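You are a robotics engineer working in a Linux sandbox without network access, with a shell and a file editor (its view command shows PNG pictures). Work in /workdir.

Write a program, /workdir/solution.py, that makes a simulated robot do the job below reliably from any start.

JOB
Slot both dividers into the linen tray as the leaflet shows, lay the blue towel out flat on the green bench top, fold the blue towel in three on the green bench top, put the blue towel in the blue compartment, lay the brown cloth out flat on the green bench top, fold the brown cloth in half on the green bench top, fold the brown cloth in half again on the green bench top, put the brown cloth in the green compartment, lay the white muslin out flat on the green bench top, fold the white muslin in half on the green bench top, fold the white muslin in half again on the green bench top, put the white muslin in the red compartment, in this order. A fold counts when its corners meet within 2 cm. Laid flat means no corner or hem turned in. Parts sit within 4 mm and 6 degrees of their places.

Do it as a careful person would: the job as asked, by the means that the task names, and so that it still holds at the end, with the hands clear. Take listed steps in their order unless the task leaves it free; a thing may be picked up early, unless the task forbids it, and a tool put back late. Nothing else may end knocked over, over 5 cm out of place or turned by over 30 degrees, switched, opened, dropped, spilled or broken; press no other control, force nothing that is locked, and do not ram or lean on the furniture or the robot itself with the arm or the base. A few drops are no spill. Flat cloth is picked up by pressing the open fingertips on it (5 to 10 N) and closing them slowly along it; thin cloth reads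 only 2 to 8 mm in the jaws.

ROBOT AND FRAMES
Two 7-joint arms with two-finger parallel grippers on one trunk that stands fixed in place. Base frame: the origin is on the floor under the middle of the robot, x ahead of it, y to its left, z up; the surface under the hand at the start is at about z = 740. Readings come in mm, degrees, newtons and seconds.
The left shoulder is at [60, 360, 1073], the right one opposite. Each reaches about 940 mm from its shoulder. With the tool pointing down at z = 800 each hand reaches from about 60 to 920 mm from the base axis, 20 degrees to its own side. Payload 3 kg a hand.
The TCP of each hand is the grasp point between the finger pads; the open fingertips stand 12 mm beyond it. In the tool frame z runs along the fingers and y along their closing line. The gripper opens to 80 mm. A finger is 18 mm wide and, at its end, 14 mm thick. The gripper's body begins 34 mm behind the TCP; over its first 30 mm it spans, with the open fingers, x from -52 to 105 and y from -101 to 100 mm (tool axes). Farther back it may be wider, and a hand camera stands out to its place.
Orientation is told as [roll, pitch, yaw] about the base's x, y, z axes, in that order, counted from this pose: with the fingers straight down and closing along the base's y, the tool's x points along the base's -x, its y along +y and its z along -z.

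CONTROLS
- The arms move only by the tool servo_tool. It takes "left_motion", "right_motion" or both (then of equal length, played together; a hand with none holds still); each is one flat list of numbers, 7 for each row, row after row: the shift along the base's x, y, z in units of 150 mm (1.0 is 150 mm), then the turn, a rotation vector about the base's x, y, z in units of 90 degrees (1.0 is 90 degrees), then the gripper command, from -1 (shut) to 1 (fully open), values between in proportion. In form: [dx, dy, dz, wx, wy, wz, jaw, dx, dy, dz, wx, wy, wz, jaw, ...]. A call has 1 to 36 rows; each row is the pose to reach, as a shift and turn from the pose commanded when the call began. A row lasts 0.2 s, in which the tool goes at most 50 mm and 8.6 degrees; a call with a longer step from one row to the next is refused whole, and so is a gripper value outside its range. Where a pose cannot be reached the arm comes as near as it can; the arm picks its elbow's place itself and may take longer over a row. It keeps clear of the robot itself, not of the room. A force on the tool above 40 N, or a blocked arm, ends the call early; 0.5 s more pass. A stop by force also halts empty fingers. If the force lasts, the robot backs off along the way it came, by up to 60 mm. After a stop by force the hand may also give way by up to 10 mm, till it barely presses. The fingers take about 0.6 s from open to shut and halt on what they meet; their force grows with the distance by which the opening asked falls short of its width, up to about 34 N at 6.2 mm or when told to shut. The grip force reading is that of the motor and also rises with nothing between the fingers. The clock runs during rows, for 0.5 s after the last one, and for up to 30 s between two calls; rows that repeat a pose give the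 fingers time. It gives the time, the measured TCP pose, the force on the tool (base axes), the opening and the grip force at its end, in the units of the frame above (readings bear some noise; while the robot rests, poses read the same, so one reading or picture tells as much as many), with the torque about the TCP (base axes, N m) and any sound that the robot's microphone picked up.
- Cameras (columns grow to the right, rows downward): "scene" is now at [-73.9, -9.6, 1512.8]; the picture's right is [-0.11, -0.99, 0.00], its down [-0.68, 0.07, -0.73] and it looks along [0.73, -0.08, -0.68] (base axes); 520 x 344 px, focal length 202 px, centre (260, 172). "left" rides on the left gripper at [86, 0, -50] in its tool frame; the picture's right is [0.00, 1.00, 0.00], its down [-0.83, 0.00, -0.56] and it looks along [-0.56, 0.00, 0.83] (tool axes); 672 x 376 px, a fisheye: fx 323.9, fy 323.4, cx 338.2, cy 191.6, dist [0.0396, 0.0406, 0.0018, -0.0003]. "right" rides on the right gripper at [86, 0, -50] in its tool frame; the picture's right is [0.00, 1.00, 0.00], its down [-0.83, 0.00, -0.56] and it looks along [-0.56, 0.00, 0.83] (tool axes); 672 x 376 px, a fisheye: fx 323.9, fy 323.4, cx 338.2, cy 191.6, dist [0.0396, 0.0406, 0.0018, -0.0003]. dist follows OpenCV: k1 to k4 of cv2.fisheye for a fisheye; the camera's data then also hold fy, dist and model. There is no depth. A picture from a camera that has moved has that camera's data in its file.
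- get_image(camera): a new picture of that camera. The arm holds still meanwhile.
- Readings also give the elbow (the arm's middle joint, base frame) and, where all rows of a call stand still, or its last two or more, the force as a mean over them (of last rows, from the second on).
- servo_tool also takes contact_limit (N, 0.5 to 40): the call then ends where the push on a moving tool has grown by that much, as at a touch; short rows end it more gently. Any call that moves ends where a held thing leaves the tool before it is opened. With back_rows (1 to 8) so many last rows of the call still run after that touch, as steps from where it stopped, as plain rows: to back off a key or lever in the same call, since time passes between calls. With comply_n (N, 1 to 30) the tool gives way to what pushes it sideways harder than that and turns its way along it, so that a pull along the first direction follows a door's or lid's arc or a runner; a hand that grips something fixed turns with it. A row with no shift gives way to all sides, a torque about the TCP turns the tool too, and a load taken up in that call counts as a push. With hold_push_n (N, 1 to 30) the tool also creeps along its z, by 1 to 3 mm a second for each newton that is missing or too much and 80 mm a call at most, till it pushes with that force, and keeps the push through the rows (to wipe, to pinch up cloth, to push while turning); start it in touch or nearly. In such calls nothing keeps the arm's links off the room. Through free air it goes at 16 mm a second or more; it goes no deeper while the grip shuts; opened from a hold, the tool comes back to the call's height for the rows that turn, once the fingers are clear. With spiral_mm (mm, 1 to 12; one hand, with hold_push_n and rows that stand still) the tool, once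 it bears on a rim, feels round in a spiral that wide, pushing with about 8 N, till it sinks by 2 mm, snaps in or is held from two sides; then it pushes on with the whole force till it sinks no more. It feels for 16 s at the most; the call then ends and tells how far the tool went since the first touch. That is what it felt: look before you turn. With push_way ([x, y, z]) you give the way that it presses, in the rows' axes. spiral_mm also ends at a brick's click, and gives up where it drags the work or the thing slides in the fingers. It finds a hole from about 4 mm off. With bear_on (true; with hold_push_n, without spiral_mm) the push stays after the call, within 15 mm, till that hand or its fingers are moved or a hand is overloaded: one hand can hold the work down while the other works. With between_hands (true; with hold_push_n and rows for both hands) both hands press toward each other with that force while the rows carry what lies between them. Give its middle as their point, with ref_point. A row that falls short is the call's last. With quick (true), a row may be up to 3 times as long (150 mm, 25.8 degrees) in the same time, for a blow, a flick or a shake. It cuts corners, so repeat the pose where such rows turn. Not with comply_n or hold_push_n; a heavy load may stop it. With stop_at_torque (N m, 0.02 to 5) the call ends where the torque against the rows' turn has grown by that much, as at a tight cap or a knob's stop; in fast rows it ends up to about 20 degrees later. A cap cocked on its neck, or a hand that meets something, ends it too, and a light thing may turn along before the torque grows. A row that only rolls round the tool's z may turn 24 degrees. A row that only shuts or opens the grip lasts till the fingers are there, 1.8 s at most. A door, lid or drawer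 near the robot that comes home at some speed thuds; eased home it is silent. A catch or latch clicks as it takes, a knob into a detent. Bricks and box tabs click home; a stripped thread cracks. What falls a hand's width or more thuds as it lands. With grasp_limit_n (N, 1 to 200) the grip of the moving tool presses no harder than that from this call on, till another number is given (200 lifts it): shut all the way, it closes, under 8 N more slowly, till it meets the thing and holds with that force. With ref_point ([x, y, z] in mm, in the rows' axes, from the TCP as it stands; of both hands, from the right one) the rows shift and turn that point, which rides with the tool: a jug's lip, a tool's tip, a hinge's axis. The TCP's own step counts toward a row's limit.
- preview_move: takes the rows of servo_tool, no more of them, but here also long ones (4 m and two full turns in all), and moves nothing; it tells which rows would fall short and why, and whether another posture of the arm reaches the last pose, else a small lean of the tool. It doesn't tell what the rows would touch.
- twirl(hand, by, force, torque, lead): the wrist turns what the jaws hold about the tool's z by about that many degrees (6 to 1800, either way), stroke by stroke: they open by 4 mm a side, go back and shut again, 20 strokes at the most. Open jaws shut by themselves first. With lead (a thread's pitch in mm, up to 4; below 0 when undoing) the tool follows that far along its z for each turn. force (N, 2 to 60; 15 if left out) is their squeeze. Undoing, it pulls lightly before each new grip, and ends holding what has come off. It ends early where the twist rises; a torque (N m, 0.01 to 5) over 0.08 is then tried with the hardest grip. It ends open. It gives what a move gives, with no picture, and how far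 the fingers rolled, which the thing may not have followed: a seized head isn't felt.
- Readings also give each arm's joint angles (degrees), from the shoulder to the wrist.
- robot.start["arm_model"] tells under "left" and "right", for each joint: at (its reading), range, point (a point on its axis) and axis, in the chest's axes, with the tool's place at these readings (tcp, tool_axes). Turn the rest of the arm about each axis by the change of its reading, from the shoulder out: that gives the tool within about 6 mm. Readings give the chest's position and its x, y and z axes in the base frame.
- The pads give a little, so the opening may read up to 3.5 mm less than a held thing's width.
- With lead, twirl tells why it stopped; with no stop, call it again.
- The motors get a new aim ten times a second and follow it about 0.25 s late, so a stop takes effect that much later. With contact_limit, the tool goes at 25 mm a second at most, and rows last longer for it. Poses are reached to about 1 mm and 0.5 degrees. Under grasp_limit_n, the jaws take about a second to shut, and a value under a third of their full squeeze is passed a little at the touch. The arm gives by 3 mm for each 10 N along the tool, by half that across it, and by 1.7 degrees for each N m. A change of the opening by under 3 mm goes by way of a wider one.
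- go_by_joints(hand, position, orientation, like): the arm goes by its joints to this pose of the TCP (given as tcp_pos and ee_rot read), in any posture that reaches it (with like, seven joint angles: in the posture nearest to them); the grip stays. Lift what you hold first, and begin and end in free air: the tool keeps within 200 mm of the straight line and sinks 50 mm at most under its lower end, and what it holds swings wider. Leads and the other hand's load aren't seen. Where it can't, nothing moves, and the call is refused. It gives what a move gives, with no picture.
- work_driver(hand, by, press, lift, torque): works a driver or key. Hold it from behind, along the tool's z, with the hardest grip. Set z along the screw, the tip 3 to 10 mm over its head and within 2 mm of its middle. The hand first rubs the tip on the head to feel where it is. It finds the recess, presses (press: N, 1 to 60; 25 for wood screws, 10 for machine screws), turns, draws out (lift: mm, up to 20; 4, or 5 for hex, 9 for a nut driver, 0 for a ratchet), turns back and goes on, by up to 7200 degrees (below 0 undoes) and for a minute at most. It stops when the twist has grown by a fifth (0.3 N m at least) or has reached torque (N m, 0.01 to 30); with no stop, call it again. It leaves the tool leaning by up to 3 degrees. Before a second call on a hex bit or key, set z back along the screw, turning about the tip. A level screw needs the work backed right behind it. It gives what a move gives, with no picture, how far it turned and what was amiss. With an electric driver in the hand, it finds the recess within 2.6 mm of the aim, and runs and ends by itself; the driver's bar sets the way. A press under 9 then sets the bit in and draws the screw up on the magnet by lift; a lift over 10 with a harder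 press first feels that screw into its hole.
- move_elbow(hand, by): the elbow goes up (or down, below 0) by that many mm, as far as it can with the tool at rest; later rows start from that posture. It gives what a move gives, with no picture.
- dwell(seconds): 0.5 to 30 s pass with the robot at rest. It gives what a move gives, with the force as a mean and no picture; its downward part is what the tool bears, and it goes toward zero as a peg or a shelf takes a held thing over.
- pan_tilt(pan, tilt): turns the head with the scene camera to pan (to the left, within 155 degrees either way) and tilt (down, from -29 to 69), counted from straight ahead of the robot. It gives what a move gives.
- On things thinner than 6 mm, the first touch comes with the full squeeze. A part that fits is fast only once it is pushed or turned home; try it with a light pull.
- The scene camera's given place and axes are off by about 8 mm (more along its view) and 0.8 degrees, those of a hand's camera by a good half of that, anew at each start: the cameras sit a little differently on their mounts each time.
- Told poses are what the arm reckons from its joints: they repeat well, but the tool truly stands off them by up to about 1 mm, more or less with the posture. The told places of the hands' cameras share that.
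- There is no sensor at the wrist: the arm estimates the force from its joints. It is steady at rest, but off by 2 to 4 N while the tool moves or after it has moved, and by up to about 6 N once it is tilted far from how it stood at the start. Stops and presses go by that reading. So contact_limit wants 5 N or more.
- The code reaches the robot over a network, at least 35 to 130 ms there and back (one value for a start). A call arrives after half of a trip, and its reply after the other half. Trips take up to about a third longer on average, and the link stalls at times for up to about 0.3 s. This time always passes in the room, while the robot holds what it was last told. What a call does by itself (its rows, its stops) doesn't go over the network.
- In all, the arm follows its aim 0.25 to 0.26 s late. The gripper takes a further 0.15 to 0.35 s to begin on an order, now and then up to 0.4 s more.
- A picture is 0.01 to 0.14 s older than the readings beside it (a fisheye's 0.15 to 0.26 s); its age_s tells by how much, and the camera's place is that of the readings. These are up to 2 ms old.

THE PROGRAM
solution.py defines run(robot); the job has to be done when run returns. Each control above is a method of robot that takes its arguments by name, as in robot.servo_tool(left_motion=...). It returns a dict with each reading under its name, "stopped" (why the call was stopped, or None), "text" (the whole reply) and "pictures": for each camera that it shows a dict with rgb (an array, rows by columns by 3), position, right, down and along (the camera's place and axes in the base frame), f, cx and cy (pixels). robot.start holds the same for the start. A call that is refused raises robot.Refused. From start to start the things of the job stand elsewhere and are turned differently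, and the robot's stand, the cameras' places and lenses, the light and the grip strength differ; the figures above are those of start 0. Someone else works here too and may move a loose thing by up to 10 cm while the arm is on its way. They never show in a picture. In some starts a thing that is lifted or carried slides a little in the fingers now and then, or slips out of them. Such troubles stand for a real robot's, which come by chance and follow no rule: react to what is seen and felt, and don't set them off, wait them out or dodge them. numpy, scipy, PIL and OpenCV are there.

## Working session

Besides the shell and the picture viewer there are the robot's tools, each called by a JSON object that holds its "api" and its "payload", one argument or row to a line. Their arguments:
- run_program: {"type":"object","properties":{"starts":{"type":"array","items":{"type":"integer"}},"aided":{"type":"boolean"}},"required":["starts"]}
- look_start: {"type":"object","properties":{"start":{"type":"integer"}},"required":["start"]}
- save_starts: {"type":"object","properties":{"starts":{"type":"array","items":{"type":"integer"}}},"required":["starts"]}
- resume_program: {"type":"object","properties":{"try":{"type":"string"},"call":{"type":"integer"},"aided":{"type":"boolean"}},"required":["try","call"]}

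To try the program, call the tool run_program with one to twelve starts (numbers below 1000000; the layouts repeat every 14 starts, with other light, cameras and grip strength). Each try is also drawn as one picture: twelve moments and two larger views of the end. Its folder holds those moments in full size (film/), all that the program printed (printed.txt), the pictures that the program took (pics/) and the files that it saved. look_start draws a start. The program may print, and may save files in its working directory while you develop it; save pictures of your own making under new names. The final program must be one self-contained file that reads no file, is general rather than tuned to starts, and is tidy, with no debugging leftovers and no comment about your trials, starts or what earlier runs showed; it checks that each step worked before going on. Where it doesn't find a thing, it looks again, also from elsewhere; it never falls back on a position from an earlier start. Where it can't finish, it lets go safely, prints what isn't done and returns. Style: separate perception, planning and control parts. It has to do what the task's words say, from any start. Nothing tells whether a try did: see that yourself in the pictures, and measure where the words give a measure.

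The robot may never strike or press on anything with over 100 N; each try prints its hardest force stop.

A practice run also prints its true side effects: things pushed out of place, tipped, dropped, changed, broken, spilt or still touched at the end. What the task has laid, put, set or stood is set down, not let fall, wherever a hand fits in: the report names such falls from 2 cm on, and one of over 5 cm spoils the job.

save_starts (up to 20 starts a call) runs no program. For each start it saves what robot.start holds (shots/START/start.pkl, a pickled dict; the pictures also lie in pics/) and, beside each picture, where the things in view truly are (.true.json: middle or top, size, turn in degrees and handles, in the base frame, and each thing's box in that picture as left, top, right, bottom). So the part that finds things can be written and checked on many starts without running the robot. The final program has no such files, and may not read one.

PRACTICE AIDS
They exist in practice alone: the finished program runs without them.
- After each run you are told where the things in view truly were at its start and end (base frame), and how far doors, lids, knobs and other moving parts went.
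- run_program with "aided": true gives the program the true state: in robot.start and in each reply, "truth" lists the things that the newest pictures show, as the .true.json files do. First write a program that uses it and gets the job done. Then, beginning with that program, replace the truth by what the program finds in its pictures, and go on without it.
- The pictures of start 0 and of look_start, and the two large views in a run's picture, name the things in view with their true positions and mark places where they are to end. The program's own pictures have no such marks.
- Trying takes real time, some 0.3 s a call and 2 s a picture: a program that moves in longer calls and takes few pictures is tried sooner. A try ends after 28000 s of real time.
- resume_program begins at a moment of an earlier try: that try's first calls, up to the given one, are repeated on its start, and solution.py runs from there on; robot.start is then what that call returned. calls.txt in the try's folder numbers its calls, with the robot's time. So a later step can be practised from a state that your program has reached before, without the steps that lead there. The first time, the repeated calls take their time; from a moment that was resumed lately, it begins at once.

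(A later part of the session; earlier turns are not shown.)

```bash
cd /workdir/dev; cat p2c_cloth.py p2d_panel.py
```

```text
@dataclass(eq=False)
class Tip:
    """A place where a cloth's outline juts out. It may be a corner, or the end of a fold."""
    xy: np.ndarray
    index: int
    inward: np.ndarray
    edges: dict
    angle: float
    bluntness: float
    runs: tuple
    mottle: float
    parallax: float

    @property
    def chance(self):
        """How likely this is an own corner: those are square or keen, crisp, even and low."""
        odds = (np.interp(self.angle, (42, 60, 88, 110, 150), (2.7, 0.7, 1.7, 0.9, -2.0))
                - 0.2 * min(self.bluntness, 6) - 0.8 * np.log(12 * self.mottle + 0.25)
                - 0.5 * np.log1p(self.parallax))
        return 1 / (1 + np.exp(-odds))


def colour_share(view, points, colour):
    """How fully each point shows the cloth's colour rather than the bench's or another cloth's."""
    rgb, shown = view.sample(points)
    rgb = cv2.GaussianBlur(rgb, (0, 0), 0.7)
    tints, own = view.tint(rgb), np.array(TINT[colour])
    share = np.clip(tints @ own / (own @ own), 0.0, 1.0)
    rivals = np.min([np.linalg.norm(tints - TINT[other], axis=-1) * (1.6 if other == "white" else 1.0)
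                     for other in CLOTH_COLOURS if other != colour], axis=0)
    mine = np.linalg.norm(tints - share[..., None] * own, axis=-1)
    share[rivals < mine * (1.6 if colour == "white" else 1.0)] = 0.0
    return share, shown, rgb.sum(axis=-1)


class Outline:
    """What a cloth covers of a level surface, as far as all views agree on it."""
    STEP = 2.0

    def __init__(self, grid, mask, shares, brightness):
        self.grid, self.mask, self.shares, self.brightness = grid, mask, shares, brightness
        self.area = mask.sum() * grid.step ** 2
        self.middle = grid.xy[mask].mean(axis=0)
        self.depth = ndimage.distance_transform_edt(mask) * grid.step
        self.rim = self._trace_rim()

    @classmethod
    def find(cls, views, colour, grid, allowed, z=BENCH_Z + 1):
        shares, shown, brightness = zip(*(colour_share(v, grid.points(z), colour) for v in views))
        shares = [np.where(seen, share, 1.0) for share, seen in zip(shares, shown)]
        covered = (np.min(shares, axis=0) > 0.45) & np.any(shown, axis=0) & allowed
        cores = blobs(opened(covered, 7), 3000 / grid.step ** 2)
        if not cores:
            return None
        mask = ndimage.binary_dilation(cores[0], iterations=8, mask=opened(covered, 2) | cores[0])
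        mask = ndimage.binary_fill_holes(mask)
        middle = at_height(grid.xy[mask].mean(axis=0), z)
        nearest = np.argmin([dist(view.position, middle) for view in views])
        return cls(grid, mask, shares, brightness[nearest])

    def _trace_rim(self):
        """Evenly spaced points round the cloth, anticlockwise."""
        fine = cv2.resize(self.mask.astype(np.float32), None, fx=3, fy=3, interpolation=cv2.INTER_LINEAR)
        contours = cv2.findContours((fine > 0.4).astype(np.uint8), cv2.RETR_EXTERNAL,
                                    cv2.CHAIN_APPROX_NONE)[0]
        cells = max(contours, key=len)[:, 0, ::-1].astype(float)
        points = self.grid.first + ndimage.gaussian_filter1d(cells - 1, 2.5, axis=0,
                                                             mode="wrap") * self.grid.step / 3
        closed = np.vstack([points, points[:1]])
        along = np.append(0.0, np.cumsum(np.linalg.norm(np.diff(closed, axis=0), axis=1)))
        steps = np.arange(0.0, along[-1] - self.STEP / 2, self.STEP)
        return np.stack([np.interp(steps, along, closed[:, k]) for k in (0, 1)], axis=1)

    def stretch(self, index, first, last):
        """The rim's points from `first` to `last` mm on from a point of it."""
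        way = 1 if last >= first else -1
        offsets = np.arange(round(first / self.STEP), round(last / self.STEP) + way, way)
        return self.rim[(index + offsets) % len(self.rim)]

    def straight_run(self, index, way, tolerance=2.5):
        """How far the rim runs straight on from a point."""
        length = 16.0
        while length < 420:
            points = self.stretch(index, 6 * way, (length + 6) * way)
            if np.abs((points - points[0]) @ left_of(unit(points[-1] - points[0]))).max() > tolerance:
                break
            length += 6
        return length

    def tips(self):
        ahead, behind = (np.roll(self.rim, k, axis=0) - self.rim for k in (-9, 9))
        turn = 180 - np.degrees(np.arctan2(ahead[:, 0] * behind[:, 1] - ahead[:, 1] * behind[:, 0],
                                           np.sum(ahead * behind, axis=1))) % 360
        peaks = (turn == ndimage.maximum_filter1d(turn, 19, mode="wrap")) & (turn > 28)
        return [self._tip(index) for index in np.flatnonzero(peaks)]

    def _tip(self, index):
        (a, u), (b, v) = (fit_line(self.stretch(index, 6 * way, 30 * way)) for way in (1, -1))
        inward = unit(left_of(u) - left_of(v)) if u @ v < 0 else unit(u + v)
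        xy = self.rim[index]
        bluntness = (abs((xy - a) @ left_of(u)) + abs((xy - b) @ left_of(v))) / 2
        near = np.linalg.norm(self.grid.xy - xy, axis=-1) < 45
        inside = self.brightness[near & (self.depth > 4.5)]
        mottle = inside.std() / inside.mean() if len(inside) > 5 else 1.0
        disputed = near & (np.ptp(self.shares, axis=0) > 0.5)
        return Tip(xy, index, inward, {1: u, -1: v}, float(np.degrees(np.arccos(np.clip(u @ v, -1, 1)))), bluntness,
                   (self.straight_run(index, 1), self.straight_run(index, -1)), mottle,
                   disputed.sum() * self.grid.step ** 2 / 90)

    def foothold(self, way):
        """A spot well inside the cloth: near its edge toward `way`, or its middle if that is zero."""
        spots = self.grid.xy[self.depth >= min(30.0 if any(way) else 55.0, self.depth.max() - 2)] - self.middle
        merit = spots @ way - 0.8 * np.abs(spots @ left_of(way)) - 0.1 * np.linalg.norm(spots, axis=1)
        return self.middle + spots[np.argmax(merit)]

    def box(self):
        """The smallest rectangle round the cloth: its frame, x along the longer side, and its size."""
        middle, size, turn = cv2.minAreaRect(self.rim.astype(np.float32))
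        turn += 90.0 if size[1] > size[0] else 0.0
        return Frame(np.array(middle), wrap(turn, 180.0)), np.array(sorted(size, reverse=True))


def find_cloth(views, colour, tray, bench):
    """The outline of a cloth that lies on the bench, or None."""
    grid = Grid(500, 1000, -500, 560, 2.0)
    on_bench = bench.local(grid.xy)
    allowed = ((on_bench[..., 0] > 2) & (on_bench[..., 1] < -2)
               & (np.abs(tray.local(grid.xy)).max(axis=-1) > TRAY_HALF + 4)
               & ((grid.xy[..., 0] < BACK_LIMIT + 12) | (on_bench[..., 1] > -300)))
    return Outline.find(views, colour, grid, allowed)


def crossing(first, second):
    """Where two lines meet, each given by a point and a direction."""
    (a, u), (b, v) = first, second
    return a + u * ((b - a) @ left_of(v)) / (u @ left_of(v))


@dataclass(frozen=True, eq=False)
class Panel:
    """The four-sided figure that a cloth's outline comes nearest to.

    The corners run anticlockwise from the front hem's left end. `gaps` tells how far the outline
    stays from each of them, `waviness` how far it strays from the sides between them.
    """
    corners: np.ndarray
    gaps: np.ndarray
    waviness: float

    @classmethod
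    def fit(cls, outline):
        frame, size = outline.box()
        corners = frame.world(np.array([(-1, 1), (-1, -1), (1, -1), (1, 1)]) * size / 2)
        for _ in range(2):
            sides = list(zip(corners, np.roll(corners, -1, axis=0)))
            off = np.array([np.abs((outline.rim - a) @ left_of(unit(b - a))) for a, b in sides])
            lines, strays = [], []
            for k, (a, b) in enumerate(sides):
                along = (outline.rim - a) @ unit(b - a)
                points = outline.rim[(off.argmin(axis=0) == k) & (along > 16) & (along < dist(a, b) - 16)]
                points = points if len(points) > 10 else np.array([a, b])
                fitted = cv2.fitLine(points.astype(np.float32), cv2.DIST_L1, 0, 0.01, 0.001).ravel()
                usable = abs(fitted[:2] @ unit(b - a)) > 0.9
                lines.append((fitted[2:], fitted[:2]) if usable else (a, unit(b - a)))
                strays.append(np.abs((points - lines[-1][0]) @ left_of(lines[-1][1])).max())
            corners = np.array([crossing(lines[k - 1], lines[k]) for k in range(4)], float)
        gaps = np.linalg.norm(outline.rim - corners[:, None], axis=2).min(axis=1)
        return cls(corners, gaps, max(strays)).facing(0.0)

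    @property
    def middle(self):
        return self.corners.mean(axis=0)

    @property
    def yaw(self):
        """The bearing from the front hem into the cloth."""
        return bearing(left_of(self.corners[1] - self.corners[0]))

    @property
    def sides(self):
        return np.linalg.norm(np.roll(self.corners, -1, axis=0) - self.corners, axis=1)

    @property
    def size(self):
        """The depth from the front hem, and the width along it."""
        return np.array([self.sides[1::2].mean(), self.sides[::2].mean()])

    @property
    def frame(self):
        return Frame(self.middle, self.yaw)

    def rolled(self, by):
        return replace(self, corners=np.roll(self.corners, by, axis=0), gaps=np.roll(self.gaps, by))

    def facing(self, yaw):
        """The same panel, with that hem as its front which brings its yaw nearest to this one."""
        return min(map(self.rolled, range(4)), key=lambda panel: abs(wrap(panel.yaw - yaw)))

    def lengthwise(self, yaw):
        """Like facing, but with a short hem as the front."""
        ends = [panel for panel in map(self.rolled, range(4)) if panel.size[0] >= panel.size[1]]
        return min(ends, key=lambda panel: abs(wrap(panel.yaw - yaw)))

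    def completed(self, whole):
        """This panel, whose front is hidden, with its sides drawn out to those of the whole one."""
        back = self.corners[[3, 2]]
        front = [b + length * unit(f - b) for f, b, length in zip(self.corners, back, whole.sides[[3, 1]])]
        return replace(self, corners=np.vstack([front, self.corners[2:]]))


def find_back_edge(views, colour, expected, width):
    """The middle of a cloth's far edge, as seen over it while its front is held up; or None."""
    grid = Grid(expected[0] - 60, expected[0] + 40, expected[1] - width / 2 - 40, expected[1] + width / 2 + 40, 2.0)
    outline = Outline.find(views, colour, grid, True)
    if outline is None:
        return None
    x, y = np.moveaxis(grid.xy, -1, 0)
    far = np.percentile(np.where(outline.mask, x, 0.0).max(axis=0)[outline.mask.any(axis=0)], 40) + 1
    band = y[outline.mask & (np.abs(x - far + 22) < 10)]
    if far > x.max() - 3 or len(band) == 0 or abs(np.ptp(band) - width) > 25:
        return None
    return np.array([far, band.mean()])
```

```bash
cd /workdir/dev; cat p3a_pose.py p3b_cloth.py
```

```text
# ----------------------------------------------------------------------------------------------
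# Planning
# ----------------------------------------------------------------------------------------------

@dataclass(frozen=True, eq=False)
class Pose:
    """A hand's pose and opening.

    At yaw 0 the fingers close along y and the camera is on the robot's side of them. `lean` is
    the level direction in which the fingers point; its length is their angle from the vertical.
    """
    position: np.ndarray
    yaw: float = 0.0
    lean: tuple = (0.0, 0.0)
    opening: float = FULLY_OPEN

    @classmethod
    def from_vector(cls, v):
        return cls(np.array(v[:3]), float(v[3]), np.array(v[4:6]), float(v[6]))

    @classmethod
    def from_axes(cls, position, axes, near_yaw, opening):
        fingers = axes[:, 2]
        lean = unit(fingers[:2]) * np.degrees(np.arccos(np.clip(-fingers[2], -1, 1)))
        upright = rotation([-lean[1], lean[0], 0.0]) @ axes
        yaw = near_yaw + wrap(bearing(-upright[:, 0]) - near_yaw)
        return cls(np.array(position, float), yaw, lean, opening)

    @property
    def vector(self):
        return np.concatenate([self.position, [self.yaw], self.lean, [self.opening]])

    @property
    def axes(self):
        return rotation([self.lean[1], -self.lean[0], 0]) @ rotation([0, 0, self.yaw]) @ FINGERS_DOWN

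    @property
    def xy(self):
        return np.asarray(self.position[:2], float)

    def but(self, **changes):
        return replace(self, **changes)

    def toward(self, other, share):
        return Pose.from_vector(self.vector + share * (other.vector - self.vector))

    def at_z(self, z):
        return self.but(position=at_height(self.position, z))

    def shifted(self, xy=(0.0, 0.0), up=0.0):
        return self.but(position=self.position + np.append(xy, up))


def in_reach(hand, pose, margin=0.0):
    fingers = pose.axes[:, 2]
    to_shoulder = SHOULDER[hand] - pose.position + WRIST_BEHIND_TCP * fingers
    along = to_shoulder @ fingers
    across = np.linalg.norm(to_shoulder - along * fingers)
    return np.hypot(along, across - WRIST_ASIDE) <= WRIST_REACH - margin


def leant_to_reach(hand, pose, direction=None, most=45.0, margin=0.0):
    """The pose with the least extra lean that brings it within reach, or None."""
    direction = unit(pose.xy - SHOULDER[hand][:2] if direction is None else direction)
    for angle in np.arange(0.0, most + 0.1, 2.5):
        leant = pose.but(lean=pose.lean + angle * direction)
        if in_reach(hand, leant, margin):
            return leant
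    return None


def drawn_into_reach(hand, pose):
    """The pose, moved level toward the shoulder as far as need be."""
    step = 5.0 * unit(SHOULDER[hand][:2] - pose.xy)
    moved = (pose.shifted(i * step) for i in range(80))
    return next((p for p in moved if in_reach(hand, p, margin=3.0)), pose)


def yaw_range(hand, xy):
    """The least and the greatest yaw that the wrist allows at a place."""
    return np.sort(bearing(xy - SHOULDER[hand][:2]) + SIDE[hand] * np.array(WRIST_TURN))


def jaw_yaws(hand, xy, yaw):
    """The usable yaws that close the fingers along the same line as `yaw`."""
    low, high = yaw_range(hand, xy)
    return [float(y) for y in wrap(yaw, 180.0) + np.arange(-360, 361, 180) if low <= y <= high]


def jaw_yaw(hand, xy, yaw, liked):
    return min(jaw_yaws(hand, xy, yaw), key=lambda y: abs(y - liked))


def underside(pose):
    """The corners of the gripper's body on the fingers' side."""
    return pose.position + np.array(GRIPPER_UNDERSIDE) @ pose.axes.T


def clearance(poses):
    """The least distance between the two hands."""
    left, right = (poses[hand].position + HAND_BALLS[:, :3] @ poses[hand].axes.T for hand in HANDS)
    radii = HAND_BALLS[:, 3]
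    return (np.linalg.norm(left[:, None] - right, axis=2) - radii[:, None] - radii).min()


def kept_apart(poses, margin=45.0):
    """The two poses, moved away from each other as far as need be."""
    step = 6.0 * unit(poses["left"].xy - poses["right"].xy + [0.0, 1.0])
    for _ in range(40):
        if clearance(poses) >= margin:
            break
        poses = {hand: drawn_into_reach(hand, pose.shifted(SIDE[hand] * step))
                 for hand, pose in poses.items()}
    return poses


def together(steps):
    """A list of poses by hand, as paths by hand."""
    return {hand: [step[hand] for step in steps] for hand in steps[0]}


def route(starts, goals, height):
    """Steps for both hands that keep them apart, and no lower than `height` on the way."""
    def raised(poses):
        return {hand: drawn_into_reach(hand, pose.at_z(max(pose.position[2], height)))
                for hand, pose in poses.items()}

    first, last = raised(starts), raised(goals)
    way = [{hand: first[hand].toward(last[hand], share).but(opening=goals[hand].opening)
            for hand in HANDS} for share in np.linspace(0, 1, 8)]
    if min(map(clearance, way)) < 45:
        way = [kept_apart(step) for step in way]
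    else:
        way = [way[-1]]
    steps = [first] + way + [last, goals]
    return [step for before, step in zip([starts] + steps, steps)
            if any(dist(before[hand].vector, step[hand].vector) > 1 for hand in HANDS)] or [goals]


def camera_pose(place, yaw, tilt):
    """The pose that puts the hand's camera there, looking `tilt` ahead of straight down."""
    pose = Pose(np.zeros(3), yaw, (tilt - CAMERA_SQUINT) * heading(yaw))
    return pose.but(position=np.asarray(place, float) - pose.axes @ CAMERA_IN_TOOL)


def survey_poses(tray, bench):
    """Pairs of poses from which the cameras see the tray and the bench's edges from many sides."""
    left = [((60, -370), 1100, -50, 34), ((100, -270), 1050, 100, 34), ((100, -90), 1050, -75, 34)]
    right = [((-55, 245), 1030, -80, 34), ((-15, -165), 1040, 90, 29), ((45, 55), 1060, 150, 34)]
    return [{"left": camera_pose(at_height(bench.world(l[0]), l[1]), *l[2:]),
             "right": camera_pose(at_height(tray.world(r[0]), r[1]), *r[2:])}
            for l, r in zip(left[::-1], right)]


def pose_above(xy, height, divider):
    """The right hand's pose for looking straight down, the picture's width along a divider."""
    return camera_pose(at_height(xy, BENCH_Z + height), 90.0 + divider.turn, 5.0)


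def pose_beside(tray):
    """The right hand's pose for looking into the tray from over the red compartment's corner."""
    return camera_pose(at_height(tray.world((-130, 160)), BENCH_Z + 330), tray.yaw - 30, 30.0)


def divider_grasp(divider, frame):
    """The right hand's pose for taking a standing divider, or None.

    Where the divider is far, the hand leans across it; the fingers then tip it to their faces.
    """
    yaw = jaw_yaw("right", frame.origin, frame.yaw, 180.0 - divider.turn)
    across = left_of(heading(yaw))
    across *= np.sign(across @ (frame.origin - SHOULDER["right"][:2]))
    grasps = []
    for offset in divider.holds:
        upright = Pose(at_height(frame.origin + offset * heading(yaw), BENCH_Z + 33), yaw, opening=42.0)
        grasps.append(leant_to_reach("right", upright, across, most=32.5))
    return min(filter(None, grasps), key=lambda grasp: np.linalg.norm(grasp.lean), default=None)


def divider_seat(divider, frame, grasp, tray):
    """The pose in which the divider, taken from `frame` by `grasp`, stands in its slots."""
    yaw = jaw_yaw("right", tray.world(divider.place), tray.yaw + divider.turn, grasp.yaw)
    xy = tray.world(divider.place) + (grasp.xy - frame.origin) @ heading(grasp.yaw) * heading(yaw)
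    return Pose(at_height(xy, grasp.position[2] + TRAY_FLOOR_Z - BENCH_Z), yaw, opening=0.0)


def insertion_path(divider, seat, tray):
    """From over the slots to where both ends of the divider are level between the walls.

    The divider is hardly shorter than the gap. So one end is dipped in first and kept against its
    wall till the other is in: the long divider's heavier end, the short one's at the long divider.
    """
    first = unit(tray.origin - seat.xy) @ heading(seat.yaw) > 0
    ahead = heading(seat.yaw) * (1.0 if first else -1.0)
    rim = TRAY_RIM_Z - TRAY_FLOOR_Z + (4.0 if divider.turn else 1.0)
    marks = ((-3.0, rim + 22, 3.2), (-3.0, rim + 1, 3.2), (4.0, rim, 3.2), (4.8, rim - 12, 3.2),
             (3.0, rim - 15, 0.0))
    return [seat.shifted(along * ahead, up).but(lean=-tilt * ahead) for along, up, tilt in marks]


def overview_poses(middle_y=0.0):
    return {hand: camera_pose((660, middle_y + 150 * SIDE[hand], 1220), 0.0, 18.0) for hand in HANDS}


def waiting_pose(hand):
    """Where a hand keeps out of the other's way."""
    return camera_pose((500, 540 * SIDE[hand], 1200), 0.0, 18.0)


def fingertip_depth(pose):
    """How far the lowest edge of the fingertips lies below the TCP."""
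    lean = np.radians(np.linalg.norm(pose.lean))
    return FINGERTIP * np.cos(lean) + 9.0 * np.sin(lean)


def pinch_options(hand, xy, yaw, opening, play=0, floor=BENCH_Z):
    """(Awkwardness, pose) for the ways to set both fingertips on a spot, closing across `yaw`.

    The closing line may be turned by `play` degrees. For far spots the hand leans across it.
    """
    options = []
    for turn in np.arange(-play, play + 1, 15.0):
        for usable in jaw_yaws(hand, xy, yaw + turn):
            ahead = heading(usable) * np.sign(heading(usable) @ (xy - SHOULDER[hand][:2]))
            upright = Pose(at_height(xy, floor + FINGERTIP), usable, opening=opening)
            pose = leant_to_reach(hand, upright, ahead, most=40.0, margin=2.0)
            if pose:
                pose = pose.at_z(floor + fingertip_depth(pose))
                if underside(pose)[:, 2].min() > floor + 6:
                    options.append((np.linalg.norm(pose.lean) / 25 + abs(turn) / 45, pose))
    return options


def best_pinch(options, liked):
    """Of such options, the pose that is least awkward and needs least turning from `liked`."""
    return min(options, key=lambda o: o[0] + abs(o[1].yaw - liked) / 900, default=(0, None))[1]


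def reaching(hand, pose):
    """The pose with the lean that it needs, else moved toward the shoulder; clear of the bench."""
    pose = (leant_to_reach(hand, pose, most=45.0, margin=2.0)
            or drawn_into_reach(hand, pose.but(lean=42.0 * unit(pose.xy - SHOULDER[hand][:2]))))
    return pose.shifted(up=max(BENCH_Z + 7 - underside(pose)[:, 2].min(), 0.0))


@dataclass(frozen=True, eq=False)
class Span:
    """Two hands with a cloth between them. `turn` is the left hand's bearing from the right."""
    middle: np.ndarray
    turn: float
    gap: float
    yaws: np.ndarray

    @classmethod
    def of(cls, poses):
        left, right = poses["left"], poses["right"]
        return cls((left.position + right.position) / 2, 90.0 + wrap(bearing(left.xy - right.xy) - 90.0),
                   dist(left.xy, right.xy), np.array([left.yaw, right.yaw]))

    def but(self, **changes):
        return replace(self, **changes)

    def at(self, x, y, height):
        return self.but(middle=np.array([x, y, BENCH_Z + height]))

    def toward(self, other, share):
        return Span(*(a + share * (b - a) for a, b in zip(vars(self).values(), vars(other).values())))

    def upright(self):
        half = np.append(heading(self.turn) * self.gap / 2, 0.0)
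        return {hand: Pose(self.middle + SIDE[hand] * half, yaw, opening=0.0)
                for hand, yaw in zip(HANDS, self.yaws)}

    def poses(self):
        return {hand: reaching(hand, pose) for hand, pose in self.upright().items()}


def corner_pinches(hand, tip, way):
    """(Awkwardness, pose) for the ways to pinch up the hem that leaves a tip one way round."""
    hem, angle = tip.edges[way], np.radians(np.clip(tip.angle, 50, 130))
    along = np.clip((18 + 20 * np.cos(angle)) / np.sin(angle), 8, 36)
    xy = tip.xy - 3.0 * tip.inward + along * hem + 20.0 * way * left_of(hem)
    return pinch_options(hand, xy, bearing(hem), 44.0, play=45)


@dataclass(frozen=True, eq=False)
class HemGrip:
    """A tip and a pinch for each hand. `side` is 1 if the cloth lies before them, else -1."""
    tips: dict
    pinches: dict
    side: float
    awkwardness: float

    @classmethod
    def plan(cls, pair, middle):
        """Plan for two tips of a cloth with this middle; None if the hands cannot take them."""
        tips = dict(zip(HANDS, sorted(pair, key=lambda tip: -tip.xy[1])))
        apart = tips["left"].xy - tips["right"].xy
        turn = bearing(apart)
        if abs(turn - 90) > 50:
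            return None
        side = 1.0 if (middle - tips["right"].xy) @ left_of(apart) > 0 else -1.0
        options = []
        for hand in HANDS:
            way, chord = -side * SIDE[hand], turn - 90.0 - 90.0 * SIDE[hand]
            outward = chord + wrap(bearing(tips[hand].edges[way]) - chord)
            options.append([(cost, pose) for cost, pose in corner_pinches(hand, tips[hand], way)
                            if abs(pose.yaw - outward) < 50])
        grips = [cls(tips, dict(zip(HANDS, (left, right))), side, a + b)
                 for (a, left), (b, right) in itertools.product(*options)]
        grips.sort(key=lambda grip: grip.awkwardness)
        return next((grip for grip in grips if clearance(grip.pinches) > 8
                     and Span.of(grip.pinches).gap > 115), None)


@dataclass(frozen=True, eq=False)
class Drag:
    """One hand's pinch at a tip, by which the cloth is hung up and drawn out sideways."""
    hand: str
    tip: Tip
    pinch: Pose

    @classmethod
    def plan(cls, tip):
        hand = "left" if tip.xy[1] > 0 else "right"
        pinch = best_pinch(corner_pinches(hand, tip, 1) + corner_pinches(hand, tip, -1), 0.0)
        return pinch and cls(hand, tip, pinch)


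def pair_worth(tips, i, j, cloth):
    """How much of the cloth is likely to lie open after it has hung from two of its tips."""
    chances = [tip.chance for tip in tips]
    between = min(max(chances[i + 1:j], default=0), max(chances[:i] + chances[j + 1:], default=0))
    apart = dist(tips[i].xy, tips[j].xy) / cloth.size[0]
    one_hem = 0.9 if apart < 0.5 else 0.0 if apart > 1.05 else np.interp(between, (0.2, 0.45), (0.9, 0.15))
    both = chances[i] * chances[j]
    return both * (0.25 + 0.75 * one_hem) + 0.3 * (chances[i] + chances[j] - 2 * both) + 0.05 * apart


def spreading_moves(outline, cloth, shunned, near):
    """(Worth, move) for opening a cloth further, best first.

    A move is a HemGrip, a Drag, or an angle by which to turn the cloth so as to offer two tips.
    """
    tips = [tip for tip in outline.tips() if tip.angle < 145 and tip.xy[0] > near]
    merit = [0.5 ** sum(dist(tip.xy, xy) < 25 for xy in shunned) for tip in tips]
    fairly_open = outline.area > 0.6 * np.prod(cloth.size)
    moves = [(0.12 + 0.14 * tip.chance * m, Drag.plan(tip)) for tip, m in zip(tips, merit)]
    for i, j in itertools.combinations(range(len(tips)), 2):
        worth, chord = merit[i] * merit[j] * pair_worth(tips, i, j, cloth), tips[j].xy - tips[i].xy
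        grip = HemGrip.plan((tips[i], tips[j]), outline.middle)
        if grip:
            flips = fairly_open and grip.side > 0
            moves.append((worth * (0.7 if flips else 1.0) * 0.94 ** grip.awkwardness, grip))
        inward = left_of(chord) * np.sign((outline.middle - tips[i].xy) @ left_of(chord))
        turn = wrap(-bearing(inward), 360.0 if fairly_open else 180.0)
        if np.linalg.norm(chord) > 160 and (abs(turn) > 20 or not grip):
            moves.append((worth * (0.85 - abs(turn) / 1800), turn))
    return sorted((move for move in moves if move[1] is not None), key=lambda move: -move[0])


def level_span(xy, height, turn, gap):
    """A span whose fingers close across it, with the cameras on the outer sides."""
    return Span(at_height(xy, BENCH_Z + height), turn, gap, np.array([turn - 180.0, turn]))


def lifting_path(pinches, hanging):
    """From the pinches to a span from which the cloth hangs."""
    start = Span.of(pinches)
    raised = start.at(*start.middle[:2], 130)
    clear = {hand: pose.shifted(up=45).but(opening=0.0) for hand, pose in pinches.items()}
    return [clear] + [raised.toward(hanging, share).poses() for share in np.linspace(0, 1, 6)]


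def laying_path(ends, way, drop, extra=30.0, recline=0.0):
    """Brush the lower hem of a hanging cloth on the bench, then draw the cloth out to `ends`."""
    marks = [(drop + extra + 20, drop + 14, 0.0)]
    marks += [((drop + extra - 10) * (1 - share), (drop - 12) * (1 - share) ** 0.9, share)
              for share in np.linspace(0, 1, 7)]
    return [{hand: reaching(hand, end.shifted(-behind * way).but(lean=end.lean - share * recline * way)
                            .at_z(max(BENCH_Z + FINGERTIP + height, end.position[2])))
             for hand, end in ends.items()} for behind, height, share in marks]
```

```bash
cd /workdir/dev; cat p3c_fold.py p4a_arms.py
```

```text
def slide_frames(outline, pivot, shift, turn):
    """The frames that a cloth passes through as it slides and turns, clear of what stands behind it."""
    frames = []
    for share in np.linspace(0, 1, 7 if abs(turn) >= 20 else 2):
        frame = Frame(pivot + share * shift, share * turn)
        beyond = frame.world(outline.rim - pivot)[:, 0].max() - BACK_LIMIT
        frames.append(Frame(frame.origin - [max(beyond, 0.0) * (share > 0), 0.0], frame.yaw))
    return frames


def twist_paths(outline, pivot, shift, turn):
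    """The poses through which two hands, far apart on an open cloth, turn it; or None."""
    frames, start = slide_frames(outline, pivot, shift, turn), 90.0 - turn / 2
    for radius, nearer in sorted(itertools.product((150, 135, 120, 105, 90), (0, 20, 40, 60)),
                                 key=lambda option: option[1] - option[0]):
        spots = {hand: outline.middle - [nearer, 0.0] + SIDE[hand] * radius * heading(start) for hand in HANDS}
        paths = {hand: [Pose(at_height(frame.world(spot - pivot), BENCH_Z + FINGERTIP),
                             start + frame.yaw - 90.0 - 90.0 * SIDE[hand], opening=24.0) for frame in frames]
                 for hand, spot in spots.items()}
        if (outline.grid.at(outline.depth, list(spots.values())).min() > 24
                and all(in_reach(hand, pose, 2.0) for hand in HANDS for pose in paths[hand])):
            return paths
    return None


def shove_paths(outline, pivot, shift, turn):
    """The poses through which one hand's open fingertips slide and turn a cloth; or None.

    To slide the cloth they bear near its leading edge, to turn it far they bear on its middle.
    """
    twisting, frames = abs(turn) >= 20, slide_frames(outline, pivot, shift, turn)
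    ways = [heading(outline.box()[0].yaw + 90 * k) for k in range(4)]
    way = max(ways, key=lambda way: way @ shift)
    spot = outline.foothold(0 * way if twisting else way)
    for nearer in np.arange(0.0, 200.0, 20.0):
        if outline.grid.at(outline.depth, [spot - [nearer, 0.0]])[0] < 12:
            return None
        places = [frame.world(spot - [nearer, 0.0] - pivot) for frame in frames]
        options = []
        for hand, line in itertools.product(HANDS, (0.0, 90.0) if twisting else (0.0,)):
            far = max(places, key=lambda xy: dist(xy, SHOULDER[hand][:2]))
            low, high = yaw_range(hand, places[-1])
            for cost, pose in pinch_options(hand, far, bearing(way) + line, 76.0):
                if low < pose.yaw + turn < high and cost < (0.01 if twisting else 1.2):
                    cost += abs(pose.yaw + turn / 2 + 30 * SIDE[hand]) / 400 - SIDE[hand] * far[1] / 500
                    options.append((cost, {hand: [pose.shifted(xy - far).but(yaw=pose.yaw + frame.yaw)
                                                  for xy, frame in zip(places, frames)]}))
        if options:
            return min(options, key=lambda option: option[0])[1]
    return None


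def hem_pose(hand, position, pitch, toe=0.0, opening=0.0):
    """A pose that points `pitch` ahead of straight down and closes in that same upright plane.

    The camera is on the outer side, and `toe` points the fingers toward the other hand.
    """
    sideways = Pose(np.zeros(3), -90.0 * SIDE[hand], (0.0, -SIDE[hand] * toe))
    return Pose.from_axes(position, rotation([0.0, -pitch, 0.0]) @ sideways.axes, sideways.yaw, opening)


def hem_pose_in_reach(hand, position, least_pitch, toe=0.0):
    poses = [hem_pose(hand, position, pitch, toe) for pitch in np.arange(least_pitch, 92, 2.0)]
    return next((pose for pose in poses if in_reach(hand, pose, 2.0)), poses[0])


def edge_x(bench, y):
    """Where the bench's near edge is."""
    return bench.world([-BENCH_RIM, bench.local([bench.origin[0], y])[1]])[0]


def clamp_path(hand, bench, hem, top, toe):
    """The poses in which the fingers take a hem that lies at the bench's edge, without creasing it.

    The upper fingertip bears on the cloth and draws it over the edge, while the lower one rises
    before the edge. Gives the pose with the fingers just clear of the cloth, and the last one.
    """
    pitch = np.radians(CLAMP_PITCH)
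    fingers, across = np.array([np.sin(pitch), 0, -np.cos(pitch)]), np.array([np.cos(pitch), 0, np.sin(pitch)])
    face = edge_x(bench, hem[1]) - EDGE_CLEARANCE

    def pose(x, slack):
        opening = (x - face) / across[0]
        position = np.array([x, hem[1], top]) - (FINGERTIP + 0.13 * toe) * fingers - opening / 2 * across
        return hem_pose(hand, position, CLAMP_PITCH, toe, min(opening + slack, FULLY_OPEN))

    return pose(np.clip(hem[0] + BITE, face + 6, face + 42), 8.0), pose(face, 0.0).shifted((-0.5, 0.0), up=1.0)


def raising_path(hand, start, carry, toe):
    """The first half of the low arc on which a clamped hem is carried over the cloth."""
    marks = ((0.03, 28, 58), (0.12, 52, 42), (0.28, 70, 18), (0.48, 76, -4))
    return [hem_pose_in_reach(hand, at_height(start + [share * carry, 0.0], BENCH_Z + up), pitch, toe)
            for share, up, pitch in marks]


def lowering_path(hand, goal, toe):
    """The second half: it ends where the hem, once let go, falls on `goal`."""
    marks = ((70, 66, -20), (42, 52, -RECLINE), (SHORT, ENDZ, -RECLINE))
    return [hem_pose_in_reach(hand, at_height(goal - [short, 0.0], BENCH_Z + up), pitch, toe)
            for short, up, pitch in marks]


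def stowing_paths(start, length, tray, cloth):
    """The right hand's ways to hang a folded cloth up by its front, to carry it past its
    compartment, and to draw it in over the far wall, so that its layers trail evenly."""
    def pose(xy, z, pitch):
        return drawn_into_reach("right", hem_pose_in_reach("right", at_height(xy, z), pitch))

    wall = tray.world((TRAY_INNER_HALF if cloth.place[0] >= 0 else -DIVIDER_THICKNESS / 2, cloth.place[1]))
    room, top = 2 * dist(wall, tray.world(cloth.place)), TRAY_FLOOR_Z + DIVIDER_HEIGHT
    hanging, end = top + length + 26, min((room + length) / 2, room - 24)
    lift = [pose(start + [0.1 * length, 0], BENCH_Z + 0.5 * length, 45),
            pose(start + [0.55 * length, 0], hanging, 25)]
    lay = [pose(wall - [short, 0.0], z, pitch) for short, z, pitch in (
        (-12, hanging, 35), (-12, top + length - 32, 35), (0.25 * length, top + 0.72 * length - 22, 40),
        (0.55 * length, top + 0.36 * length - 10, 32), (0.85 * length, top + 6, 16), (end, top - 15, 5))]
    return lift, lay[:1], lay[1:]


# ----------------------------------------------------------------------------------------------
# Control
# ----------------------------------------------------------------------------------------------

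# Paces, as the most mm and degrees in one row
FAST, BRISK, GENTLE, SLOW, CREEP = (90.0, 16.0), (46.0, 8.0), (25.0, 6.0), (12.0, 4.0), (3.0, 1.2)
ROWS_PER_CALL = 36


class Setback(Exception):
    """A try at a step went wrong; the step may be tried again."""


class GiveUp(Exception):
    """A step cannot be done."""


class Arms:
    """Moves the hands, and keeps their poses and readings."""

    def __init__(self, robot):
        self.robot = robot
        self.pose = {hand: Pose(np.zeros(3), 70.0, opening=min(robot.start[f"{hand}_grip_width"],
                                                               FULLY_OPEN)) for hand in HANDS}
        self._read(robot.start, self.pose)

    def _read(self, reply, asked):
        self.readings = reply
        for hand, pose in {**self.pose, **asked}.items():
            turn = Rotation.from_euler("xyz", reply[f"{hand}_ee_rot"], degrees=True).as_matrix()
            self.pose[hand] = Pose.from_axes(reply[f"{hand}_tcp_pos"], turn @ FINGERS_DOWN,
                                             pose.yaw, pose.opening)

    def width(self, hand):
        return self.readings[f"{hand}_grip_width"]

    def squeeze(self, hand):
        return self.readings[f"{hand}_finger_force"]

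    def _rows(self, paths, pace, settle):
        """The paths cut into rows: an array of rows by hands by pose vectors."""
        last, rows = np.array([self.pose[hand].vector for hand in paths]), []
        for poses in zip(*paths.values()):
            goal = np.array([pose.vector for pose in poses])
            last[:, 6] = goal[:, 6]
            change = goal - last
            shift = np.linalg.norm(change[:, :3], axis=1).max()
            turn = np.linalg.norm(change[:, 3:6], axis=1).max() * 1.02
            count = max(int(np.ceil(max(shift / pace[0], turn / pace[1]))), 1)
            rows += [last + change * (i + 1) / count for i in range(count)]
            last = goal
        return np.array(rows + [last] * settle)

    def _motion(self, hand, vectors):
        start, numbers = self.pose[hand], []
        for pose in map(Pose.from_vector, vectors):
            turn = Rotation.from_matrix(pose.axes @ start.axes.T).as_rotvec(degrees=True)
            numbers += [*(pose.position - start.position) / 150, *turn / 90,
                        np.clip(2 * pose.opening / FULLY_OPEN - 1, -1, 1)]
        return [float(n) for n in numbers]

    def follow(self, paths, pace=BRISK, settle=0, **options):
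        """Lead hands through their lists of poses together. Gives why they stopped, or None."""
        rows = self._rows(paths, pace, settle)
        if pace is FAST:
            options["quick"] = True
        while len(rows):
            turned = np.abs(rows[:, :, 3] - [self.pose[hand].yaw for hand in paths]).max(axis=1)
            count = min([ROWS_PER_CALL, len(rows), *np.flatnonzero(turned > 160)[:1] + 1])
            part, rows = rows[:count], rows[count:]
            motions = {f"{hand}_motion": self._motion(hand, part[:, i]) for i, hand in enumerate(paths)}
            reply = self.robot.servo_tool(**motions, **options)
            self._read(reply, {hand: Pose.from_vector(part[-1, i]) for i, hand in enumerate(paths)})
            if reply["stopped"]:
                return reply["stopped"]
            if len(rows) and any(dist(self.pose[hand].vector[:6], part[-1, i, :6]) > 15
                                 for i, hand in enumerate(paths)):
                return "a hand fell short on its way"
        return None

    def go(self, paths, pace=BRISK, settle=0):
        """Like follow, for moves that should meet nothing and arrive."""
        stopped = self.follow(paths, pace, settle)
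        if stopped:
            raise Setback(stopped)
        for hand, path in paths.items():
            if dist(self.pose[hand].position, path[-1].position) > 12:
                raise Setback(f"the {hand} hand fell short")

    def can_follow(self, paths):
        rows = self._rows(paths, (400.0, 60.0), 0)[:ROWS_PER_CALL]
        motions = {f"{hand}_motion": self._motion(hand, rows[:, i]) for i, hand in enumerate(paths)}
        text = self.robot.preview_move(**motions)["text"]
        if "fall short" in text: log("preview", text[:200].replace("\n", " "))  # DEV
        return "fall short" not in text

    def set_openings(self, openings):
        """Work the fingers where the hands stand; `openings` gives each hand's successive widths."""
        return self.follow({hand: [self.pose[hand].but(opening=w) for w in widths]
                            for hand, widths in openings.items()})

    def shut(self, hands):
        """Shut the fingers hard. Where they stall, easing off a little frees them."""
        self.set_openings({hand: [0.0] for hand in hands})
        for _ in range(2):
            weak = [hand for hand in hands if self.squeeze(hand) < 15 and self.width(hand) > 0.5]
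            if weak:
                self.set_openings({hand: [self.width(hand) + 1.5, 0.0] for hand in weak})

    def travel(self, goals, height=BENCH_Z + 150):
        """Take empty hands to their goals, going no lower than `height` between them."""
        self.go(together(route(dict(self.pose), {**self.pose, **goals}, height)), FAST, settle=2)

    def let_go(self):
        """Open the hands where they are and raise them."""
        low = {hand: pose for hand, pose in self.pose.items() if pose.position[2] < BENCH_Z + 140}
        self.follow({hand: [pose.shifted(up=3).but(opening=max(pose.opening, 40.0))] * 2
                     for hand, pose in self.pose.items()})
        if low:
            self.follow({hand: [self.pose[hand].at_z(BENCH_Z + 150)] for hand in low})


class Eyes:
    """Takes the hand cameras' pictures."""

    def __init__(self, robot, arms):
        self.robot, self.arms = robot, arms
        self.cameras = {hand: Camera() for hand in HANDS}

    def view(self, hand):
        picture = self.robot.get_image(camera=hand)["pictures"][hand]
        return View(picture, self.cameras[hand], self.arms.width(hand))

    def views_from(self, poses):
        self.arms.travel({hand: drawn_into_reach(hand, pose) for hand, pose in poses.items()})
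        return {hand: self.view(hand) for hand in poses}
```

```bash
cd /workdir/dev; cat p4b_handling.py p5a_job.py
```

```text
class Handling:
    """The hands' moves on cloth."""

    def __init__(self, arms):
        self.arms = arms

    def hover(self, poses):
        """Bring hands over their poses, and any other hand out of the way."""
        self.arms.travel({hand: poses[hand].shifted(up=65) if hand in poses else waiting_pose(hand)
                          for hand in HANDS}, BENCH_Z + 130)

    def press(self, poses, force, clear=5.0):
        """From above, set the open fingertips on the cloth."""
        arms = self.arms
        arms.follow({hand: [pose.shifted(up=clear)] for hand, pose in poses.items()}, GENTLE)
        arms.follow({hand: [arms.pose[hand]] for hand in poses}, settle=2, hold_push_n=force,
                    push_way=[0, 0, -1])

    def shove(self, paths, clear):
        """Slide a cloth under the fingertips."""
        arms, starts = self.arms, {hand: path[0] for hand, path in paths.items()}
        self.hover(starts)
        self.press(starts, 6.0, clear)
        arms.follow({hand: [pose.at_z(arms.pose[hand].position[2]) for pose in path[1:]]
                     for hand, path in paths.items()}, (12.0, 5.4), settle=1, hold_push_n=6.0, push_way=[0, 0, -1])
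        arms.go({hand: [arms.pose[hand].shifted(up=60)] for hand in paths})

    def pinch(self, poses, middle, clear=6.0):
        """Pinch the cloth up; a hand that catches nothing tries again, nearer the cloth's middle."""
        arms, empty = self.arms, dict(poses)
        self.hover(poses)
        for _ in range(3):
            self.press(empty, 7.0, clear)
            arms.shut(list(empty))
            log("pinch", {h: (arms.width(h), arms.pose[h].position, round(g.yaw), round(np.linalg.norm(g.lean))) for h, g in empty.items()})  # DEV
            empty = {hand: pose.shifted(10 * unit(middle - pose.xy)).but(opening=min(pose.opening + 14, 76))
                     for hand, pose in empty.items() if arms.width(hand) < 0.8}
            if not empty:
                return
            arms.go({hand: [arms.pose[hand].shifted(up=25), pose.shifted(up=30)]
                     for hand, pose in empty.items()}, GENTLE, settle=2)
        raise Setback("the fingers did not catch it")

    def release(self, hands, opening, away=(0.0, 0.0)):
        """Open the fingers, clear of the bench, and raise them."""
        arms = self.arms
        lowest = {hand: BENCH_Z + fingertip_depth(arms.pose[hand]) + 4 for hand in hands}
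        arms.follow({hand: [arms.pose[hand].at_z(max(arms.pose[hand].position[2], z)).but(opening=opening)]
                     for hand, z in lowest.items()})
        arms.go({hand: [drawn_into_reach(hand, arms.pose[hand].shifted(away, up=up)) for up in (16, 70)]
                 for hand in hands}, GENTLE)

    def stretch(self, span, most):
        """Part the hands till the cloth between them is taut. Gives the gap to carry it at."""
        self.arms.follow(together([span.but(gap=most).poses()]), SLOW, contact_limit=6)
        return Span.of(self.arms.pose).gap - 6

    def clamp(self, paths):
        """Take a hem at the bench's edge between the fingers. Gives whether all hands hold it."""
        arms = self.arms
        starts = {hand: start for hand, (start, _) in paths.items()}
        above = {hand: start.shifted((-12.0, 20.0 * SIDE[hand]), up=90) for hand, start in starts.items()}
        arms.travel({hand: above.get(hand, waiting_pose(hand)) for hand in HANDS})
        arms.go({hand: [start.shifted((-3.0, 0.0), up=14), start] for hand, start in starts.items()}, GENTLE, 1)
        arms.follow({hand: [start.but(opening=0.0)] for hand, start in starts.items()}, settle=1, grasp_limit_n=LIMIT)
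        peek(arms, paths, "pressed")  # DEV
        arms.follow({hand: [start.toward(end, 0.5).but(opening=0.0)] for hand, (start, end) in paths.items()}, FEED)  # DEV
        peek(arms, paths, "half")  # DEV
        arms.follow({hand: [end] for hand, (_, end) in paths.items()}, FEED)
        arms.follow({hand: [arms.pose[hand]] for hand in paths}, grasp_limit_n=200)
        arms.shut(list(paths))
        peek(arms, paths, "clamp")  # DEV
        if all(0.6 < arms.width(hand) < 16 for hand in paths):
            return True
        arms.set_openings({hand: [30.0] for hand in paths})
        arms.go({hand: [start.shifted((-25.0, 0.0), up=25), above[hand]] for hand, start in starts.items()})
        return False


# ----------------------------------------------------------------------------------------------
# The job
# ----------------------------------------------------------------------------------------------

class Workplace:
    """The robot, and where the bench and the tray stand."""

    def __init__(self, robot):
        self.arms = Arms(robot)
        self.eyes = Eyes(robot, self.arms)
        self.tray = self.bench = self.clear_spot = None

    def survey(self):
        """Find the bench and the tray, and learn how the cameras sit on the hands."""
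        for x, aside, tilt in ((600, 0, 20), (520, 120, 28), (600, -120, 20)):
            first = self.eyes.views_from({"left": camera_pose((x, 200 + aside, 1200), 0, tilt),
                                          "right": camera_pose((x, -400 - aside, 1200), 0, tilt)})
            for hand, view in first.items():
                self.eyes.cameras[hand].learn_cast(view)
            tray, bench = spot_tray(first["right"]), spot_bench(first["left"])
            if tray and bench:
                break
        else:
            raise GiveUp("the tray or the bench is not to be seen")
        views = list(first.values())
        for poses in survey_poses(tray, bench):
            views += self.eyes.views_from(poses).values()
        self.tray, self.bench, error = calibrate(views, list(self.eyes.cameras.values()), tray, bench)
        log("survey", self.tray, self.bench, error, [c.mount for c in self.eyes.cameras.values()])  # DEV
        __import__("pickle").dump((self.tray.__dict__, self.bench.__dict__, {h: c.__dict__ for h, c in self.eyes.cameras.items()}), open("cal.pkl", "wb"))  # DEV
        if error > 1.0:
            raise Setback("the views of the tray do not agree")

    def view_from(self, pose):
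        return self.eyes.views_from({"right": pose})["right"]

    def look_at_tray(self, pose):
        """Bring the tray's frame up to date, and give the view."""
        view = self.view_from(pose)
        tray = fit_frame(self.tray, lambda frame, search: match_tray(view, frame, search), 60)
        if tray is None:
            wide = self.view_from(camera_pose(at_height(self.tray.origin, BENCH_Z + 430), 180.0, 5.0))
            self.tray = find_tray(wide) or self.tray
            view = self.view_from(pose)
            tray = fit_frame(self.tray, lambda frame, search: match_tray(view, frame, search), 30)
        self.tray = tray or self.tray
        log("tray", self.tray, truth("linen tray"))  # DEV
        return view


def persist(step, tries, recover):
    """Run a step till it meets no setback."""
    for _ in range(tries):
        try:
            return step()
        except Setback as setback:
            last = setback
            log("SETBACK", setback)  # DEV
            recover()
    raise GiveUp(str(last))


class DividerWork:
    """Takes one divider from the bench and slots it into the tray."""

    def __init__(self, place, divider):
        self.place, self.arms, self.divider = place, place.arms, divider
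        self.handled, self.heights = False, itertools.cycle((240, 275))

    def run(self):
        persist(self.try_once, 6, self.arms.let_go)

    def is_seated(self):
        place = self.place
        return sits_in_slots(place.look_at_tray(pose_beside(place.tray)), self.divider, place.tray)

    def try_once(self):
        place, divider = self.place, self.divider
        if self.handled and self.is_seated():
            return
        rough = self.search()
        place.look_at_tray(pose_above(place.tray.world(divider.place), 240, divider))
        view = place.view_from(pose_above(rough.origin, next(self.heights), divider))
        frame = find_divider(view, divider, place.tray, place.bench)
        log("fine", frame, truth(self.divider.name))  # DEV
        if frame is None:
            raise Setback(f"the {divider.name} is no longer where it was")
        place.clear_spot = place.clear_spot or frame
        self.handled = True
        self.insert(frame, self.take(frame))
        if not self.is_seated():
            raise Setback(f"the {divider.name} does not sit in its slots")
        log("SEATED", truth(divider.name))  # DEV

    def search(self):
        place = self.place
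        for local in ((30 + self.divider.turn, 300), (100, 500), (-50, 330), (100, 700)):
            view = place.view_from(pose_above(place.tray.world(local), 380, self.divider))
            rough = spot_divider([view], self.divider, place.tray, place.bench)
            log("rough", rough)  # DEV
            if rough:
                return rough
        raise Setback(f"the {self.divider.name} is not to be seen standing on the bench")

    def take(self, frame):
        grasp = divider_grasp(self.divider, frame)
        if grasp is None:
            raise GiveUp(f"the {self.divider.name} is out of reach")
        above = grasp.but(position=grasp.position - 50 * grasp.axes[:, 2])
        self.arms.travel({"right": above}, BENCH_Z + 100)
        if self.arms.follow({"right": [grasp]}, GENTLE, settle=1, contact_limit=15):
            raise Setback(f"the fingers came down on something beside the {self.divider.name}")
        self.arms.shut(["right"])
        if not 6 < self.arms.width("right") < 13:
            raise Setback(f"the fingers missed the {self.divider.name}")
        return grasp.but(opening=0.0)

    def insert(self, frame, grasp):
        arms, tray = self.arms, self.place.tray
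        seat = divider_seat(self.divider, frame, grasp, tray)
        over, *entering = insertion_path(self.divider, seat, tray)
        lifted = grasp.but(position=grasp.position - 20 * grasp.axes[:, 2]).at_z(over.position[2])
        arms.go({"right": [lifted, over]}, settle=1)
        arms.follow({"right": entering}, CREEP, settle=1, contact_limit=14)
        log("entered", arms.pose["right"].position - entering[-1].position)  # DEV
        arms.follow({"right": [entering[-1].at_z(seat.position[2] - 8)]}, SLOW, contact_limit=8)
        log("sunk", arms.pose["right"].position - seat.position)  # DEV
        if arms.pose["right"].position[2] > seat.position[2] + 4:
            self.put_back(over.position[2] + 10, grasp.position[2])
            raise Setback(f"the {self.divider.name} did not find its slots")
        arms.set_openings({"right": [36.0]})
        arms.go({"right": [arms.pose["right"].shifted(up=60)]})

    def put_back(self, clear, standing):
        """Stand the divider where the long one stood; pressing it down also levels it."""
        arms, spot = self.arms, self.place.clear_spot
        yaw = jaw_yaw("right", spot.origin, spot.yaw, arms.pose["right"].yaw)
        back = drawn_into_reach("right", Pose(at_height(spot.origin, standing), yaw, opening=0.0))
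        arms.go({"right": [arms.pose["right"].at_z(clear), back.at_z(clear), back.shifted(up=28)]})
        arms.follow({"right": [back.shifted(up=-6)]}, SLOW, contact_limit=18)
```

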